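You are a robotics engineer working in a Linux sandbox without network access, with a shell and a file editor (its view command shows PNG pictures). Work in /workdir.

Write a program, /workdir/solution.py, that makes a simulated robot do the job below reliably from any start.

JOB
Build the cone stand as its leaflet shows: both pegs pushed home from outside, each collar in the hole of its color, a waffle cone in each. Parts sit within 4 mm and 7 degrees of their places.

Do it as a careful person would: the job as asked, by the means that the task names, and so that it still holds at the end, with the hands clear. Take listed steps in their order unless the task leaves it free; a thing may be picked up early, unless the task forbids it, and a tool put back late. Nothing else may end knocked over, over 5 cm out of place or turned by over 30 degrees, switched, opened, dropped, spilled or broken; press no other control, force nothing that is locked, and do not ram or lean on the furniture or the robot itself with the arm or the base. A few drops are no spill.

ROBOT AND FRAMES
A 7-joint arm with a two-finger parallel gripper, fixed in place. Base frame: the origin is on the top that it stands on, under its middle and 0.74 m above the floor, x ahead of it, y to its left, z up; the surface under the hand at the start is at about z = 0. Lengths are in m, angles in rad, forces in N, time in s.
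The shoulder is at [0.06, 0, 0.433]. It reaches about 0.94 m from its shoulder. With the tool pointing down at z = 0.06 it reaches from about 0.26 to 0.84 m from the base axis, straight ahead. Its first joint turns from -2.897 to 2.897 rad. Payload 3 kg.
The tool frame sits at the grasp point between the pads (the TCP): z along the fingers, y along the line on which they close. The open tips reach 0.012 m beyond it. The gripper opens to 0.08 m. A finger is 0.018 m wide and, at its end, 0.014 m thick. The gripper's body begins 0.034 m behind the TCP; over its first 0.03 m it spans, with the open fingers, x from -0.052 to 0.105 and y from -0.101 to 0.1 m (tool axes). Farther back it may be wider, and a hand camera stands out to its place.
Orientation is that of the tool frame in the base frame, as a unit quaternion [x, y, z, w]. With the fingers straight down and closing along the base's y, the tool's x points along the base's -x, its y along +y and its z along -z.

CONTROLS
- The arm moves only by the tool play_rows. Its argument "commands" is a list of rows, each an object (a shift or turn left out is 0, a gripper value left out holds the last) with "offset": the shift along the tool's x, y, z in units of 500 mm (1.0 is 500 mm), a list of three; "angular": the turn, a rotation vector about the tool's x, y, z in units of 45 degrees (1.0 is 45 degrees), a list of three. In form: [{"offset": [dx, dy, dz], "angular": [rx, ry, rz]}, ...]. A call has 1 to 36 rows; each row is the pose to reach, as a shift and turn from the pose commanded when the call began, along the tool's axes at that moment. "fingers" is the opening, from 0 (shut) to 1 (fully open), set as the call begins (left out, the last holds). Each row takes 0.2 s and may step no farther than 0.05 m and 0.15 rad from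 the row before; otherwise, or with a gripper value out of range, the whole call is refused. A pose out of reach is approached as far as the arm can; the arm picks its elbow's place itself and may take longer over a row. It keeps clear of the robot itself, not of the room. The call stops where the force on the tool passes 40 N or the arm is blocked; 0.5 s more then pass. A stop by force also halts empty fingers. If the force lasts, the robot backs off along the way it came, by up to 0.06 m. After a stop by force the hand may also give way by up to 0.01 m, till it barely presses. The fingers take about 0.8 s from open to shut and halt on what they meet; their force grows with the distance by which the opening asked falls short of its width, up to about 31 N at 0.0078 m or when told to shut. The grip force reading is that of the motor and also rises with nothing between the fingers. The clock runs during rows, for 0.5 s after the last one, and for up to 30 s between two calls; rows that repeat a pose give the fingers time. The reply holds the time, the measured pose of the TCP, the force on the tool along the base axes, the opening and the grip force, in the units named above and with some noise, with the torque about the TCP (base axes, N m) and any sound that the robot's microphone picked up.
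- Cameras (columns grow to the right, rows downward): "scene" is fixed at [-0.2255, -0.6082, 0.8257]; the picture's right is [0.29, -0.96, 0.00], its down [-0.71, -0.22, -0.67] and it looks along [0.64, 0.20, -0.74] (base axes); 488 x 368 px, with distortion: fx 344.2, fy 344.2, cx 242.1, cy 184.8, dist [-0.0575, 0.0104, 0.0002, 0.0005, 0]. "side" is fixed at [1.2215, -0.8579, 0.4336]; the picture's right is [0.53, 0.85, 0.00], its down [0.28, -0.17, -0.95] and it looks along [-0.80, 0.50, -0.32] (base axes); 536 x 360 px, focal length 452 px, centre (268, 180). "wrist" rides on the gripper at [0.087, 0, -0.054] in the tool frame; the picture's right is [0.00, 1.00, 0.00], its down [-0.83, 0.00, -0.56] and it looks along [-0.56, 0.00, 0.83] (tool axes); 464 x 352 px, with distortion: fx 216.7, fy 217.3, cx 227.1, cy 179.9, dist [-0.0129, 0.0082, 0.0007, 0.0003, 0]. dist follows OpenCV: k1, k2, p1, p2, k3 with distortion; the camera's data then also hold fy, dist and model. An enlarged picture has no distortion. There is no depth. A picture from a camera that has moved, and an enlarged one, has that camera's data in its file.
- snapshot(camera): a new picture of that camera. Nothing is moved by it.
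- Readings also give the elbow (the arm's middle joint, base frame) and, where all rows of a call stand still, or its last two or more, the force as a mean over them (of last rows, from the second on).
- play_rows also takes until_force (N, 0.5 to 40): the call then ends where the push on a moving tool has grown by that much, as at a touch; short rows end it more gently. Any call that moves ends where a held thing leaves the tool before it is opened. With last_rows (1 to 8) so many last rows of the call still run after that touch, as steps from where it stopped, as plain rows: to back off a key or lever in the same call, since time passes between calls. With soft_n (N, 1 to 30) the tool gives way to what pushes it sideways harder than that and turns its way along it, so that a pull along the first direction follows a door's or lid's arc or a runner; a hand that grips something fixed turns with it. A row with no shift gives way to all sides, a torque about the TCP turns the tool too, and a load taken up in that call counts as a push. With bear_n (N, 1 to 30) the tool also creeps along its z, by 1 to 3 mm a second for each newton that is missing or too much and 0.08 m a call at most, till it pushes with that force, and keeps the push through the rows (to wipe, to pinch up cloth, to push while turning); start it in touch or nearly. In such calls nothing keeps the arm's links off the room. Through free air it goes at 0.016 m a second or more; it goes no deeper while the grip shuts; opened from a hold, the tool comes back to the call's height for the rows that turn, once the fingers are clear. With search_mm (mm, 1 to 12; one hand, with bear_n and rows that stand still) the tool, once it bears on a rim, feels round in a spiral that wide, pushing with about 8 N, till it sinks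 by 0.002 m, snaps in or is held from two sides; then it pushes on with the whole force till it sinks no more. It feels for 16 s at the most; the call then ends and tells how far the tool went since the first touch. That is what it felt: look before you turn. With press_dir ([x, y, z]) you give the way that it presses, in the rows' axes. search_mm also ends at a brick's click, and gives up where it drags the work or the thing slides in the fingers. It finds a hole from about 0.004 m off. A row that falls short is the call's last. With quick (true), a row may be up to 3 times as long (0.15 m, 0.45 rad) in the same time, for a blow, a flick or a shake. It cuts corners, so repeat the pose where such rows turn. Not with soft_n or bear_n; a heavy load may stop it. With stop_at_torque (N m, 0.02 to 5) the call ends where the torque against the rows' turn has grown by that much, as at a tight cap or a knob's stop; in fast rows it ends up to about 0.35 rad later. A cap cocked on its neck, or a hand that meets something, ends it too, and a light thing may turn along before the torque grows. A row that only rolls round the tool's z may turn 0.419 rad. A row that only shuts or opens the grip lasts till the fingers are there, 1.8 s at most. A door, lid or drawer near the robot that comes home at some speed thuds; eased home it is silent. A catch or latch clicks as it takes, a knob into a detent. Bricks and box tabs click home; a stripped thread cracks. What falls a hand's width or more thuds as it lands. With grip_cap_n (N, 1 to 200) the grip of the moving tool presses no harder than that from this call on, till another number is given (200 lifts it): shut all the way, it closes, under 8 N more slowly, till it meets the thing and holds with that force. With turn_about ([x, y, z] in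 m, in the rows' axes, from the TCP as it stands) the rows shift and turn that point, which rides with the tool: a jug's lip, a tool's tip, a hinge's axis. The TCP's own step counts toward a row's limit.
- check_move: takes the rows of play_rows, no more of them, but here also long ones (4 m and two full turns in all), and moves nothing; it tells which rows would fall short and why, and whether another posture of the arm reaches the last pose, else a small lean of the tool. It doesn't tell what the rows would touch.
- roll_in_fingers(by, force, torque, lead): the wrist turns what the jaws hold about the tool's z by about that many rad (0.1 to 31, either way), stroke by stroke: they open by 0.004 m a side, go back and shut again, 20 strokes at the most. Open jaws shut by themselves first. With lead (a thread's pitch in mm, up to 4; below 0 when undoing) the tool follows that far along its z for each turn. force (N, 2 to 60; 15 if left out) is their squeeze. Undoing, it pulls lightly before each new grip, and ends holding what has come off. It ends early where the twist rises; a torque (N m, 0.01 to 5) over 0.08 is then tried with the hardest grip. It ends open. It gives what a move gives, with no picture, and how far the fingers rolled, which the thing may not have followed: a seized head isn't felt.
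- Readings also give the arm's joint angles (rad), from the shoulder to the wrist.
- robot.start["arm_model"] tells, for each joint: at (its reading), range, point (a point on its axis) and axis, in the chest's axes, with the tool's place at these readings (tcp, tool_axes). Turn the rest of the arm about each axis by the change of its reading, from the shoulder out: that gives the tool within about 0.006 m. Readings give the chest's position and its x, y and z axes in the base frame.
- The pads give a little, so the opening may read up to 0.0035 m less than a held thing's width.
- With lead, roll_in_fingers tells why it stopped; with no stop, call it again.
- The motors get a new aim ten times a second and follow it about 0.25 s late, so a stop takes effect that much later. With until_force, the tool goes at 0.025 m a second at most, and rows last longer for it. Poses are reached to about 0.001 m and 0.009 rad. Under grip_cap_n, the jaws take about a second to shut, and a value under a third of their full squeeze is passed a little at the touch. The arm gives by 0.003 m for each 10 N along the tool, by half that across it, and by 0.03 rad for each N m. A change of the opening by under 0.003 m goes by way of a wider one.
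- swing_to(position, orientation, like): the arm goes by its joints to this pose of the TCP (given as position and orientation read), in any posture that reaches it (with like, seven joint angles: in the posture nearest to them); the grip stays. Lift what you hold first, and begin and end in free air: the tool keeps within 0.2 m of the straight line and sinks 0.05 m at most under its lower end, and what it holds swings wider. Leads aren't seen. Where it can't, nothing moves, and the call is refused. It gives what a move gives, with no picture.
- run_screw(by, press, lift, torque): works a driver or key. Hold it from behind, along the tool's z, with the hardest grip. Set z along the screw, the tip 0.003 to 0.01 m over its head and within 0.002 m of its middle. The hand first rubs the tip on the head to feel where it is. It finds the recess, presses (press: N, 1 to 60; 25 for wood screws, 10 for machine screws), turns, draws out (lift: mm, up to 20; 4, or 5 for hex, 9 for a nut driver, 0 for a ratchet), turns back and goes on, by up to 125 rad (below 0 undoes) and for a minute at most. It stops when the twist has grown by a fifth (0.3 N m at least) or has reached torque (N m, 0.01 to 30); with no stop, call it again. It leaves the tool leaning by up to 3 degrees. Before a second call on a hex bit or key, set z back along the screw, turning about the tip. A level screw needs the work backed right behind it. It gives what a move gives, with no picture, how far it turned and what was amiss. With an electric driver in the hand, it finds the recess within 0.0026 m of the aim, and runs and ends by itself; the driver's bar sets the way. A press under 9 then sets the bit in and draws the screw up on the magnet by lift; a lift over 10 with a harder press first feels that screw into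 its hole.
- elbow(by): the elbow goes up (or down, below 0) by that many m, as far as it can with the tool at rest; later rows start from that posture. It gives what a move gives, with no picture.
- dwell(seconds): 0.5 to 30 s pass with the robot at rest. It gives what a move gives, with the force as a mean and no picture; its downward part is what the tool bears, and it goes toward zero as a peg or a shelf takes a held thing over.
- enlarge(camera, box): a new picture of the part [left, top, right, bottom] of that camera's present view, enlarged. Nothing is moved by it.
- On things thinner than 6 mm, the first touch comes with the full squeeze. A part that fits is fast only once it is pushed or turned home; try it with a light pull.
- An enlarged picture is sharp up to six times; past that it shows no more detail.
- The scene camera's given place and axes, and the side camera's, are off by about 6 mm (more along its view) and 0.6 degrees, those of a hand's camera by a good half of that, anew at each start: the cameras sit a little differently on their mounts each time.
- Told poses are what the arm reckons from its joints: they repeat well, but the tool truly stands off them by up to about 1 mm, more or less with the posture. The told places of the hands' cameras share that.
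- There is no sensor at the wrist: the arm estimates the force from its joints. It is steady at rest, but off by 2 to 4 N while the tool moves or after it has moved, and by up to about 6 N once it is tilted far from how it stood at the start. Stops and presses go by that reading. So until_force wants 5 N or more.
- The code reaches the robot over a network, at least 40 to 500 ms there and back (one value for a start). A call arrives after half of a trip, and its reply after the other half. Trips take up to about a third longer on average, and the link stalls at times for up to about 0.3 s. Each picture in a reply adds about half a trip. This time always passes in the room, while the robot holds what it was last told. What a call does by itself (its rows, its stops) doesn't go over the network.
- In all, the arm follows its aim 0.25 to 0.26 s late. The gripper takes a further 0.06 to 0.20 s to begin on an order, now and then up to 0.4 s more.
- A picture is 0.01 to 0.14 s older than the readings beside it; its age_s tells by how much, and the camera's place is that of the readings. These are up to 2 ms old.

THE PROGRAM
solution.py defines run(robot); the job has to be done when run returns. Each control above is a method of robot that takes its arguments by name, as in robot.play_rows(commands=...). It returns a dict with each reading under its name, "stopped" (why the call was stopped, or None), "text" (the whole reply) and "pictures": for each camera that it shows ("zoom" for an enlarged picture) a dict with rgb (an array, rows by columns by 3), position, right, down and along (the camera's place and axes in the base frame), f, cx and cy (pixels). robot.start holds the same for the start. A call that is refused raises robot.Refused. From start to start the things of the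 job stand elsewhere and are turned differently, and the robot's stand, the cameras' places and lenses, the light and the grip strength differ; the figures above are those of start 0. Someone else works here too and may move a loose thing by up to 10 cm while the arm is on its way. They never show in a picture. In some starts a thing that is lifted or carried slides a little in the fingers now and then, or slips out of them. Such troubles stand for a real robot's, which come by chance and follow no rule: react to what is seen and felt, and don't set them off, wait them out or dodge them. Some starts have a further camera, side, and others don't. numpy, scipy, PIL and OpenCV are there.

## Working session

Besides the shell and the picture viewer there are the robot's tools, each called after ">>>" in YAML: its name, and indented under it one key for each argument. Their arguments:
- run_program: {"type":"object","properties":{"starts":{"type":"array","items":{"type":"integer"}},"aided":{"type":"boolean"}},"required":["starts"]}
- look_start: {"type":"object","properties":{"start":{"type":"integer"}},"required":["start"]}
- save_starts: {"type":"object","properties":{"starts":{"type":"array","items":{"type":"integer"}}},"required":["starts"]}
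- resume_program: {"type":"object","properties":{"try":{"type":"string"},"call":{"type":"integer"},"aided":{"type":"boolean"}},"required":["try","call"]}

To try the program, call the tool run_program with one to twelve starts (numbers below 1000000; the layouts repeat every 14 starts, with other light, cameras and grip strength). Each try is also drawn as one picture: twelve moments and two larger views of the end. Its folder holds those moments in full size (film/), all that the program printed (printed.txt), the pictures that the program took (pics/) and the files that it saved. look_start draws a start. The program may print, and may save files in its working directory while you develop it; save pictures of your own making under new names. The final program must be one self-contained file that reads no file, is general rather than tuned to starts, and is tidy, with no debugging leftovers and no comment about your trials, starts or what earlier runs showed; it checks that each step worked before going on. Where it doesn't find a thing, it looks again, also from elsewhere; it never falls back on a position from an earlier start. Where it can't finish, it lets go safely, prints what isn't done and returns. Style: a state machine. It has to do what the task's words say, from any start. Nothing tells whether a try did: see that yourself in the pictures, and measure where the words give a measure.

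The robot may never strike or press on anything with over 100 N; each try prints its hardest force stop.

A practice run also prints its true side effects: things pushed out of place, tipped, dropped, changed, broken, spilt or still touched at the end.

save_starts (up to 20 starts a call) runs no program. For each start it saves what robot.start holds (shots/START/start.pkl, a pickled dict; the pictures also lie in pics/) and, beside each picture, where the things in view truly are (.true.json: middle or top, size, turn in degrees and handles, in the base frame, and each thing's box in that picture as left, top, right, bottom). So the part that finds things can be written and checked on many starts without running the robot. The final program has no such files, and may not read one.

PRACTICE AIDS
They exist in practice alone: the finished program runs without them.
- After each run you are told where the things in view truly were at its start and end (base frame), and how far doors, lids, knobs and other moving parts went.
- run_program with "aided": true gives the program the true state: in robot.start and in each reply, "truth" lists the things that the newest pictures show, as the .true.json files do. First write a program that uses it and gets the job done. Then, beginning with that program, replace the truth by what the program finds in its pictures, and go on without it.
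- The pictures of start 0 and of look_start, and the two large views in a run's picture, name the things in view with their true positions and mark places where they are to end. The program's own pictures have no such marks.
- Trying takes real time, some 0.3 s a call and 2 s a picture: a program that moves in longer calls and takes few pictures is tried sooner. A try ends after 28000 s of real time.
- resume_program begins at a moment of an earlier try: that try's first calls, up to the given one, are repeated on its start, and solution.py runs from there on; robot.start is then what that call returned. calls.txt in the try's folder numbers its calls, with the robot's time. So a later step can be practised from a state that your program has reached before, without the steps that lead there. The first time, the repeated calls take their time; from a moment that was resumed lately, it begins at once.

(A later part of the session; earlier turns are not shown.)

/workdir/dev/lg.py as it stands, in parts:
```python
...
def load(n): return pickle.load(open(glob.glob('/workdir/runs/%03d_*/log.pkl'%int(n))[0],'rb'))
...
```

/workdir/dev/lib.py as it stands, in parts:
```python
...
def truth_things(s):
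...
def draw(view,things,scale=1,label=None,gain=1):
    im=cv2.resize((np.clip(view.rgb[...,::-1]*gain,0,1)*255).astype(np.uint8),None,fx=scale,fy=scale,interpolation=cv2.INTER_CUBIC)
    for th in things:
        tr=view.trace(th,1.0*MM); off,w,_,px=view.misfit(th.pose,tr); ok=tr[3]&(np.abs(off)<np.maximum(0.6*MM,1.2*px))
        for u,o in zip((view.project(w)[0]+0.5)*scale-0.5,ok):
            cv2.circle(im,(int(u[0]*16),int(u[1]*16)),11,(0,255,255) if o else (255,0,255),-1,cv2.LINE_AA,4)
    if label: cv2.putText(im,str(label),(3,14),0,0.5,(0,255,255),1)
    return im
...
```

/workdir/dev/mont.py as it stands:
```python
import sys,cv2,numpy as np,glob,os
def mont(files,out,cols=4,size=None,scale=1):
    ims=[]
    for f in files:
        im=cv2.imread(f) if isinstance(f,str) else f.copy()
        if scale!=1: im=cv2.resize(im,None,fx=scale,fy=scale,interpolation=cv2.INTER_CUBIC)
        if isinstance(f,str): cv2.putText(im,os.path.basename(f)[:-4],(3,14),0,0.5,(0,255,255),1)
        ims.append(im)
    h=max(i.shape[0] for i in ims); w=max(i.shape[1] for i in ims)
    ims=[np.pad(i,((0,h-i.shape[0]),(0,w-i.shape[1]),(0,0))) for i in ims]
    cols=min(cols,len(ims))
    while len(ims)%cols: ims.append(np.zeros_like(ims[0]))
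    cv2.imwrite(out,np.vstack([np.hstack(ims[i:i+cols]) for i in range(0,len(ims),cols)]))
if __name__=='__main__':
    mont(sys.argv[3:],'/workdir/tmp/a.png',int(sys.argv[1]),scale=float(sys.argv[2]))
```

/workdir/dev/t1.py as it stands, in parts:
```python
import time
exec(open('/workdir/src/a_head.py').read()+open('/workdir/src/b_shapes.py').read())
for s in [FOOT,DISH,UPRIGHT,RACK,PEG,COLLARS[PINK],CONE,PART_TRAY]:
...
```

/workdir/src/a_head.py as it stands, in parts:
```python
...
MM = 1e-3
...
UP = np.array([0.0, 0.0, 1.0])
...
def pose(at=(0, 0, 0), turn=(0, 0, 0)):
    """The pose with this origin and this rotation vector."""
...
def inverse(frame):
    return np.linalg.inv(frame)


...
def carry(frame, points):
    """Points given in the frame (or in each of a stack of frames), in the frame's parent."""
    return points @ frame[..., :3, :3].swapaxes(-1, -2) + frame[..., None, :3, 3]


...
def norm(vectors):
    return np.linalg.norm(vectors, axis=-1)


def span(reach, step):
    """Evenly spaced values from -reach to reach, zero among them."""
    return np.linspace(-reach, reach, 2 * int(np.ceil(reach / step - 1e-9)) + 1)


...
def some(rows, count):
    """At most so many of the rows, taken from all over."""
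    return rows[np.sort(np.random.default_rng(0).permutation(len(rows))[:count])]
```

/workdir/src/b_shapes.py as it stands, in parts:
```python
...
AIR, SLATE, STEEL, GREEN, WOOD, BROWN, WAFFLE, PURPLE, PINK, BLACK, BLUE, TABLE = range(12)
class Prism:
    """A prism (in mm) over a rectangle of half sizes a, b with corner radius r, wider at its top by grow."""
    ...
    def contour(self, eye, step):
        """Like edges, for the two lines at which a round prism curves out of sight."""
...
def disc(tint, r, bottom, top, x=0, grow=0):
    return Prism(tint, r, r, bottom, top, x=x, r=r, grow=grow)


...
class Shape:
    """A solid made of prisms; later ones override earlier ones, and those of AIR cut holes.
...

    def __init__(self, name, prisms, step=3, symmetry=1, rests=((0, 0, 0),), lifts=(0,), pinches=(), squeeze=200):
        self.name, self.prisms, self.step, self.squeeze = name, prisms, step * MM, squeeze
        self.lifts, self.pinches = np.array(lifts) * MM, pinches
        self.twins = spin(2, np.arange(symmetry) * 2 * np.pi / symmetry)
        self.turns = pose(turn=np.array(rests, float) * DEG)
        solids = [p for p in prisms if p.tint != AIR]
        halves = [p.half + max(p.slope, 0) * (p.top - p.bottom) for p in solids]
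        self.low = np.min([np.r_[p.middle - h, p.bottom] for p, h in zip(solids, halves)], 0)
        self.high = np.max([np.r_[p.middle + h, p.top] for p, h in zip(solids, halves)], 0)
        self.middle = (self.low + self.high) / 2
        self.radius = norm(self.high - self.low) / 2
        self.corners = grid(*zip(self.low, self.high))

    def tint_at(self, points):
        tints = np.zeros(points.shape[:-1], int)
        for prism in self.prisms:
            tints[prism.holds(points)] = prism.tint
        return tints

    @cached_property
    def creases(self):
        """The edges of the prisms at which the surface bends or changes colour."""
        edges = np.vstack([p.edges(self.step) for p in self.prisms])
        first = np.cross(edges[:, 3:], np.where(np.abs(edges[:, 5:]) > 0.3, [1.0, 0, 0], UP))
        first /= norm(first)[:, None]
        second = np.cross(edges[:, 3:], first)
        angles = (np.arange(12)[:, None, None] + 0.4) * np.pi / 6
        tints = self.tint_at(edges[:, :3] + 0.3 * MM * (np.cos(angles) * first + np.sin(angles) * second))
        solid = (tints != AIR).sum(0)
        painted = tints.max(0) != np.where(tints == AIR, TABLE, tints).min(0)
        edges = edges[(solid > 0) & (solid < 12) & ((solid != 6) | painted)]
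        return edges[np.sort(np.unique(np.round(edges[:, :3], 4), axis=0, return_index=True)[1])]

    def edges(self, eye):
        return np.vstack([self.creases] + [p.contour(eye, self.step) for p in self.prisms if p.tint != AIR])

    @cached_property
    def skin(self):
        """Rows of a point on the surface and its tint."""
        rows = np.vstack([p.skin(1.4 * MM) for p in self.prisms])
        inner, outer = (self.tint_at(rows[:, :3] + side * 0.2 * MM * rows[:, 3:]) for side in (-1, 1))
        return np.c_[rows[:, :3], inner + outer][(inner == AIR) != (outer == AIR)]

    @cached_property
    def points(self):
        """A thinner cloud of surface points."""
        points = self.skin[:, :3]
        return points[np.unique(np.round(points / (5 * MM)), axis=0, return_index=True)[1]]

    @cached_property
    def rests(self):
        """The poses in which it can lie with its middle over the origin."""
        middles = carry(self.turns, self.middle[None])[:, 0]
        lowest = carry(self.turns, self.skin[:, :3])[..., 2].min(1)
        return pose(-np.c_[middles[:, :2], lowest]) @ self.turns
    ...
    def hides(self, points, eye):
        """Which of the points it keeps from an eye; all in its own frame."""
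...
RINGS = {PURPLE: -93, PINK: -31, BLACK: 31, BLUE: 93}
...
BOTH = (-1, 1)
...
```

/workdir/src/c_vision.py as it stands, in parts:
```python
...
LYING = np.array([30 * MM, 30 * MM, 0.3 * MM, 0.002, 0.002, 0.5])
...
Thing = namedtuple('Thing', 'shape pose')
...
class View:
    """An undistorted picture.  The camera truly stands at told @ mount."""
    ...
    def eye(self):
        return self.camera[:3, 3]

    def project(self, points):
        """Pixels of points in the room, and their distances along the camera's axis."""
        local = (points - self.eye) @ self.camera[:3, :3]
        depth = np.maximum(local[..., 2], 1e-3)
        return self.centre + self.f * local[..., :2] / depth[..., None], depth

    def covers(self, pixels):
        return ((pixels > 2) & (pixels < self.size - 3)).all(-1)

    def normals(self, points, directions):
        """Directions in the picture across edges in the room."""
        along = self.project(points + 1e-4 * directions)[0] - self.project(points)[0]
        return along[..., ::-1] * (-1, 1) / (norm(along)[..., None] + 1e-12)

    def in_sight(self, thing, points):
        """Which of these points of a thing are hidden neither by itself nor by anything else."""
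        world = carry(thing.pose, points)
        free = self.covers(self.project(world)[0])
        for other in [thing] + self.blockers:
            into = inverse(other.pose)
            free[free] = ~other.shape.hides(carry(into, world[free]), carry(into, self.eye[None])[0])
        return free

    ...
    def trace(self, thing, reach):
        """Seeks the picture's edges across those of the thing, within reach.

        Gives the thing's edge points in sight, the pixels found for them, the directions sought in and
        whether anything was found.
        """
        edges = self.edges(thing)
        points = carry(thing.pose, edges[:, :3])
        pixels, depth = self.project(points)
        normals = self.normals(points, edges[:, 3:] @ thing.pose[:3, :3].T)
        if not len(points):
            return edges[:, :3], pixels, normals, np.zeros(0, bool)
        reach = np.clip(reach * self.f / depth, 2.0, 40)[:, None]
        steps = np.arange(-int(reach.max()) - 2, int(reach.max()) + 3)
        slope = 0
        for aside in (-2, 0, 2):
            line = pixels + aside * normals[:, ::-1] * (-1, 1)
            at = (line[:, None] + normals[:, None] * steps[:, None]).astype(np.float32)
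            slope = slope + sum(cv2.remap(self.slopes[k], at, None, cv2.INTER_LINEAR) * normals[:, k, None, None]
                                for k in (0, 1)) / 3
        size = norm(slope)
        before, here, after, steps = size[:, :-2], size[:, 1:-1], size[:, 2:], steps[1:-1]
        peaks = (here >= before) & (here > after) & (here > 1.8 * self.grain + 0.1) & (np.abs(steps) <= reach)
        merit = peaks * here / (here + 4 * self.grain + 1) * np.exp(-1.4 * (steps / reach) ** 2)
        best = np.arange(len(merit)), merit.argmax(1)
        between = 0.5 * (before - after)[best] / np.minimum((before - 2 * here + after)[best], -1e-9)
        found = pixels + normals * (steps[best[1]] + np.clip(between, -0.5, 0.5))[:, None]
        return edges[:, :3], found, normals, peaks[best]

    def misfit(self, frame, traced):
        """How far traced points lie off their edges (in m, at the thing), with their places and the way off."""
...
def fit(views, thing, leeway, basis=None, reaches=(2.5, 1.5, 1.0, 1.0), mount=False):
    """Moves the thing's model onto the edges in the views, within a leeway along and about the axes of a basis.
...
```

View /workdir/tmp/a.png

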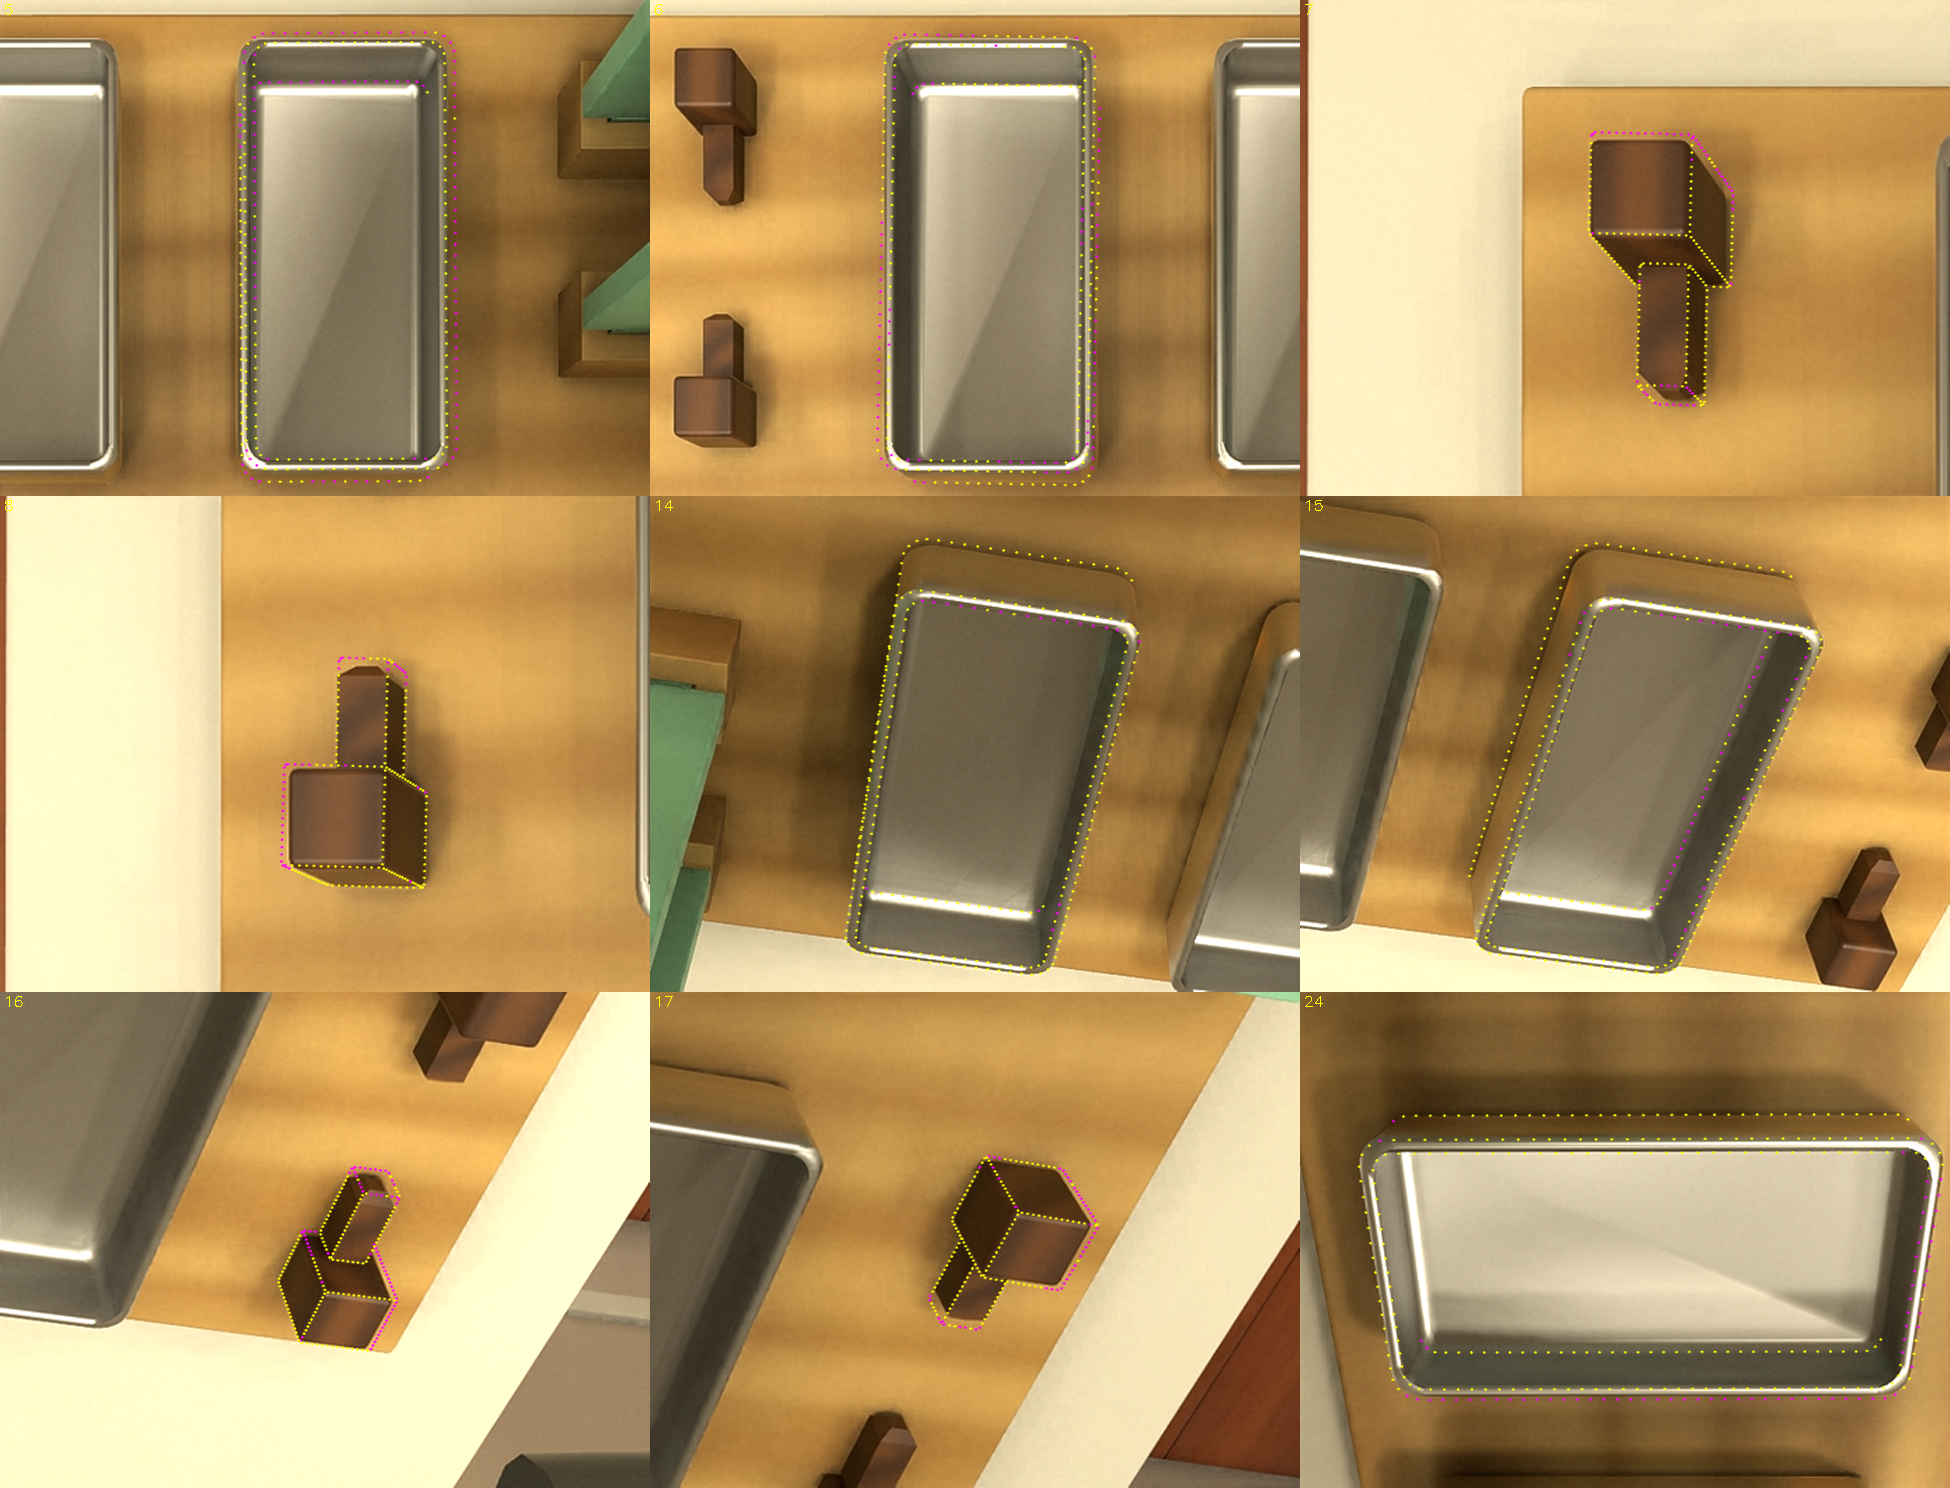

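```bash
cd /workdir; python3 - <<'E'
s=open('src/b_shapes.py').read()
i=s.index("    @cached_property\n    def creases"); j=s.index("    @cached_property\n    def skin")
s=s[:i]+'''    @cached_property
    def creases(self):
        """The edges at which the surface bends or changes colour, and the way out of those that are square."""
        edges = np.vstack([p.edges(self.step) for p in self.prisms])
        edges = edges[np.sort(np.unique(np.round(edges[:, :3], 4), axis=0, return_index=True)[1])]
        first = unit(np.cross(edges[:, 3:], np.where(np.abs(edges[:, 5:]) > 0.3, [1.0, 0, 0], UP)))
        angles = (np.arange(12)[:, None, None] + 0.4) * np.pi / 6
        probes = np.cos(angles) * first + np.sin(angles) * np.cross(edges[:, 3:], first)
        tints = self.tint_at(edges[:, :3] + 0.3 * MM * probes)
        solid = (tints != AIR).sum(0)
        painted = tints.max(0) != np.where(tints == AIR, TABLE, tints).min(0)
        outward = unit((probes * (tints == AIR)[..., None]).sum(0)) * (solid == 3)[:, None]
        return np.c_[edges, outward][(solid > 0) & (solid < 12) & ((solid != 6) | painted)]

    def edges(self, eye):
        """Rows of a point and a direction along each line that it shows to an eye in its own frame."""
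        edges = np.vstack([self.creases] + [np.pad(p.contour(eye, self.step), ((0, 0), (0, 3)))
                                            for p in self.prisms if p.tint != AIR])
        points, along, outward = np.split(edges, 3, axis=1)
        aside = np.cross(unit(eye - points), along)
        end_on, aside = norm(aside) < 0.25, unit(aside)
        aside *= np.where(self.tint_at(points + 0.2 * MM * aside) == AIR, 1, -1)[:, None]
        shown = ~end_on & ~self.hides(points + 0.2 * MM * aside, eye)
        facing = (aside * outward).sum(1, keepdims=True)
        bulge = np.where(np.abs(facing) > 0.71, aside * np.sign(facing), outward)
        return np.c_[points + self.rounding * (bulge - np.sqrt(2) * outward), along][shown]

'''+s[j:]
s=s.replace("step=3, symmetry=1,","step=3, rounding=0, symmetry=1,").replace("        self.lifts, self.pinches = np.array(lifts) * MM, pinches\n","        self.rounding, self.lifts, self.pinches = rounding * MM, np.array(lifts) * MM, pinches\n")
open('src/b_shapes.py','w').write(s)
s=open('src/a_head.py').read()
s=s.replace("def span(","def unit(vectors):\n    return vectors / (norm(vectors)[..., None] + 1e-12)\n\n\ndef span(")
open('src/a_head.py','w').write(s)
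s=open('src/c_vision.py').read()
i=s.index("    def in_sight"); j=s.index("    @cached_property\n    def hues")
s=s[:i]+'''    def eye_in(self, frame):
        return carry(inverse(frame), self.eye[None])[0]

    def in_sight(self, points):
        """Which points in the room are in the picture and not behind a blocker."""
        free = self.covers(self.project(points)[0])
        for shape, frame in self.blockers:
            free[free] = ~shape.hides(carry(inverse(frame), points[free]), self.eye_in(frame))
        return free

    def edges(self, thing):
        edges = thing.shape.edges(self.eye_in(thing.pose))
        return edges[self.in_sight(carry(thing.pose, edges[:, :3]))]

    def skin(self, thing, count):
        skin = some(thing.shape.skin, 3 * count)
        skin = skin[~thing.shape.hides(skin[:, :3], self.eye_in(thing.pose))]
        return skin[self.in_sight(carry(thing.pose, skin[:, :3]))]

'''+s[j:]
s=s.replace("        return along[..., ::-1] * (-1, 1) / (norm(along)[..., None] + 1e-12)","        return unit(along[..., ::-1] * (-1, 1))")
i=s.index("        slope = 0\n"); j=s.index("        merit = peaks")
s=s[:i]+'''        along = normals[:, ::-1] * (-1, 1)
        lines = (pixels + np.array([-2, 0, 2])[:, None, None] * along)[:, :, None] + normals[:, None] * steps[:, None]
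        slopes = np.stack([np.mean([cv2.remap(slope, line, None, cv2.INTER_LINEAR) for line in lines.astype(np.float32)], 0)
                           for slope in self.slopes], -1)
        size, askew = (norm((slopes * way[:, None, None]).sum(-1)) for way in (normals, along))
        before, here, after, steps = size[:, :-2], size[:, 1:-1], size[:, 2:], steps[1:-1]
        peaks = (here >= before) & (here > after) & (np.abs(steps) <= reach)
        peaks &= (here > 2 * self.grain + 0.15) & (here > 2.2 * askew[:, 1:-1])
'''+s[j:]
open('src/c_vision.py','w').write(s)
E
cat > dev/t7.py <<'E'
exec(open('/workdir/dev/lib.py').read())
from scipy.optimize import minimize
L=pickle.load(open('/workdir/runs/006_start0/log.pkl','rb')); T=truth_things(0)
cal=pickle.load(open('/workdir/tmp/cal.pkl','rb'))[0]
def views(key):
    out=[]
    for i,e in enumerate(L):
        if e['cam']=='wristzoom' and e['name'].startswith(key):
            v=View(e['pic'],cal,np.array([0.76,0.71,0.57]))
            t=min([t for t in T if key[:2] in t.shape.name.split()[-1][:2]],key=lambda t:norm(v.project(carry(t.pose,t.shape.middle[None]))[0][0]-v.size/2)); out.append((v,pose([0.0009,0.0003,0])@t.pose))
    return out
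models={'dish':(lambda a,b,h,r,w,rho,f:Shape('d',[Prism(STEEL,a,b,0,h,r=r),Prism(AIR,a-w,b-w,f,h,r=max(r-w,1))],rounding=rho),[55.8,26.8,22,6,3,1.4,3]),
 'peg':(lambda a,b,h,l,w,hh,rho:Shape('p',[Prism(BROWN,a,b,0,h,x=-10),Prism(BROWN,l,w,0,hh,x=-10+a+l)],step=1.2,rounding=rho),[7.9,7.9,18,9.3,4,8,1.0]),
 'collar':(lambda r,h,h0,r0,r1,rho:Shape('c',[disc(BLUE,21.5,0,h0),disc(BLUE,r,h0,h),disc(AIR,r0,0,h,grow=r1-r0)],step=2,rounding=rho),[26.5,18,8,15.3,18.3,0.3]),
 'cone':(lambda r0,r1,r2,r3,h:Shape('c',[disc(WAFFLE,r0,0,h,grow=r1-r0),disc(BROWN,r2,h,120,grow=r3-r2)],step=2),[3.2,22.1,22.4,25.7,102]),
 'rack':(lambda a,b,r,rr,sa,sb,rho:Shape('r',[Prism(GREEN,a,b,0,8)]+[disc(t,rr,7.5,8,x=x) for t,x in RINGS.items()]+[disc(AIR,r,0,8,x=x) for x in RINGS.values()]+[Prism(AIR,sa,sb,0,8,x=s*140) for s in BOTH],step=2,rounding=rho),[162,29,22.4,26.2,4.9,15.9,0.1])}
for key in sys.argv[1].split(','):
    make,x=models[key]; x=np.array(x,float); V=views(key); P=[p for v,p in V]
    def cost(x,show=False):
        sh=make(*x); c=[]
        for (v,_),p in zip(V,P):
            tr=v.trace(Thing(sh,p),1.2*MM); off=v.misfit(p,tr)[0]; c.append(np.mean(np.where(tr[3],np.exp(-(off/0.45e-3)**2),0)))
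        return -np.mean(c)
    for it in range(3):
        sh=make(*x); M=[fit([v],Thing(sh,p),LYING,reaches=(1.5,1,1)) for (v,_),p in zip(V,P)]; P=[m.pose for m in M]
        for k in range(len(x)):
            ds=np.array([-0.6,-0.3,-0.12,0,0.12,0.3,0.6]); cs=[cost(x+np.eye(len(x))[k]*d) for d in ds]; x[k]+=ds[np.argmin(cs)]
        print(key,x,'%.3f'%cost(x),'sup',np.array([m.support for m in M]))
    print(np.array([(p-q)[:2,3]*1e3 for (v,q),p in zip(V,P)]).T)
    if key==sys.argv[1].split(',')[0]: mont([draw(v,[Thing(make(*x),p)],1.4,'',1.2) for (v,_),p in zip(V,P)][:6],'/workdir/tmp/a.png',3)
E
time python3 dev/t7.py dish,peg,collar,cone,rack
```

```text
dish [55.92 26.92 22.12  6.6   2.88  1.7   2.7 ] -0.619 sup [0.62 0.85 0.78 0.69 0.84 0.89 0.64]
dish [55.92 26.92 22.12  6.6   2.88  1.82  2.7 ] -0.640 sup [0.68 0.78 0.9  0.66 0.83 0.9  0.65]
dish [55.92 26.92 22.12  6.6   2.88  1.94  2.7 ] -0.678 sup [0.69 0.76 0.9  0.83 0.85 0.9  0.67]
[[ 0.28  0.03  0.99  0.08  0.27  0.06  0.41]
 [ 0.09  0.03  0.09 -0.6  -0.08 -0.63  0.46]]
peg [ 7.9   7.9  18.    8.7   4.3   8.3   0.88] -0.700 sup [0.69 0.79 0.69 0.83 0.76 0.73 0.77 0.75 0.76 0.76]
peg [ 7.9   7.78 18.    8.7   4.3   8.3   0.76] -0.738 sup [0.75 0.85 0.77 0.82 0.85 0.83 0.87 0.8  0.86 0.8 ]
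peg [ 7.9   7.78 18.    8.7   4.18  8.3   0.64] -0.747 sup [0.75 0.86 0.76 0.85 0.84 0.81 0.87 0.8  0.87 0.81]
[[ 0.1  -0.11 -1.64 -1.31  0.15  0.45  0.43  0.49  0.1   0.36]
 [ 0.38  0.23 -1.2  -1.23 -1.   -1.12  0.19 -0.35  0.33  0.26]]
collar [26.38 18.12  7.4  15.   18.42  0.18] -0.748 sup [0.83 0.85 0.74 0.77]
collar [26.38 18.12  6.8  15.   18.42  0.3 ] -0.809 sup [0.95 0.91 0.88 0.87]
collar [26.38 18.12  6.68 15.   18.42  0.3 ] -0.820 sup [0.97 0.96 0.89 0.88]
[[1.23 1.37 1.79 1.91]
 [0.88 1.26 0.81 1.2 ]]
cone [  2.9   22.22  22.52  25.82 102.12] -0.528 sup [0.71 0.66 0.61 0.64]
cone [  3.5   22.82  22.52  26.12 102.  ] -0.674 sup [0.79 0.68 0.7  0.69]
cone [  3.38  22.82  22.82  26.24 101.88] -0.847 sup [0.94 0.91 0.91 0.89]
[[1.9  2.07 2.97 2.85]
 [0.54 1.19 0.49 1.15]]
rack [162.    29.    22.28  26.2    4.9   15.9    0.22] -0.928 sup [0.97 0.99 0.99 0.98 0.97 0.98 0.99 0.97]
rack [162.    29.    22.28  26.2    4.9   15.78   0.34] -0.935 sup [0.96 0.98 0.99 0.98 0.97 0.98 0.99 0.97]
rack [162.    29.    22.28  26.2    4.78  15.78   0.34] -0.938 sup [0.96 0.98 0.99 0.98 0.97 0.98 0.99 0.97]
[[ 0.48  0.47  0.44  0.42 -0.03  0.15  0.13 -0.23]
 [ 0.42  0.56  0.68  0.96 -0.17  0.01  0.06  0.2 ]]
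real	0m33.579s
user	0m33.210s
sys	0m0.418s
```

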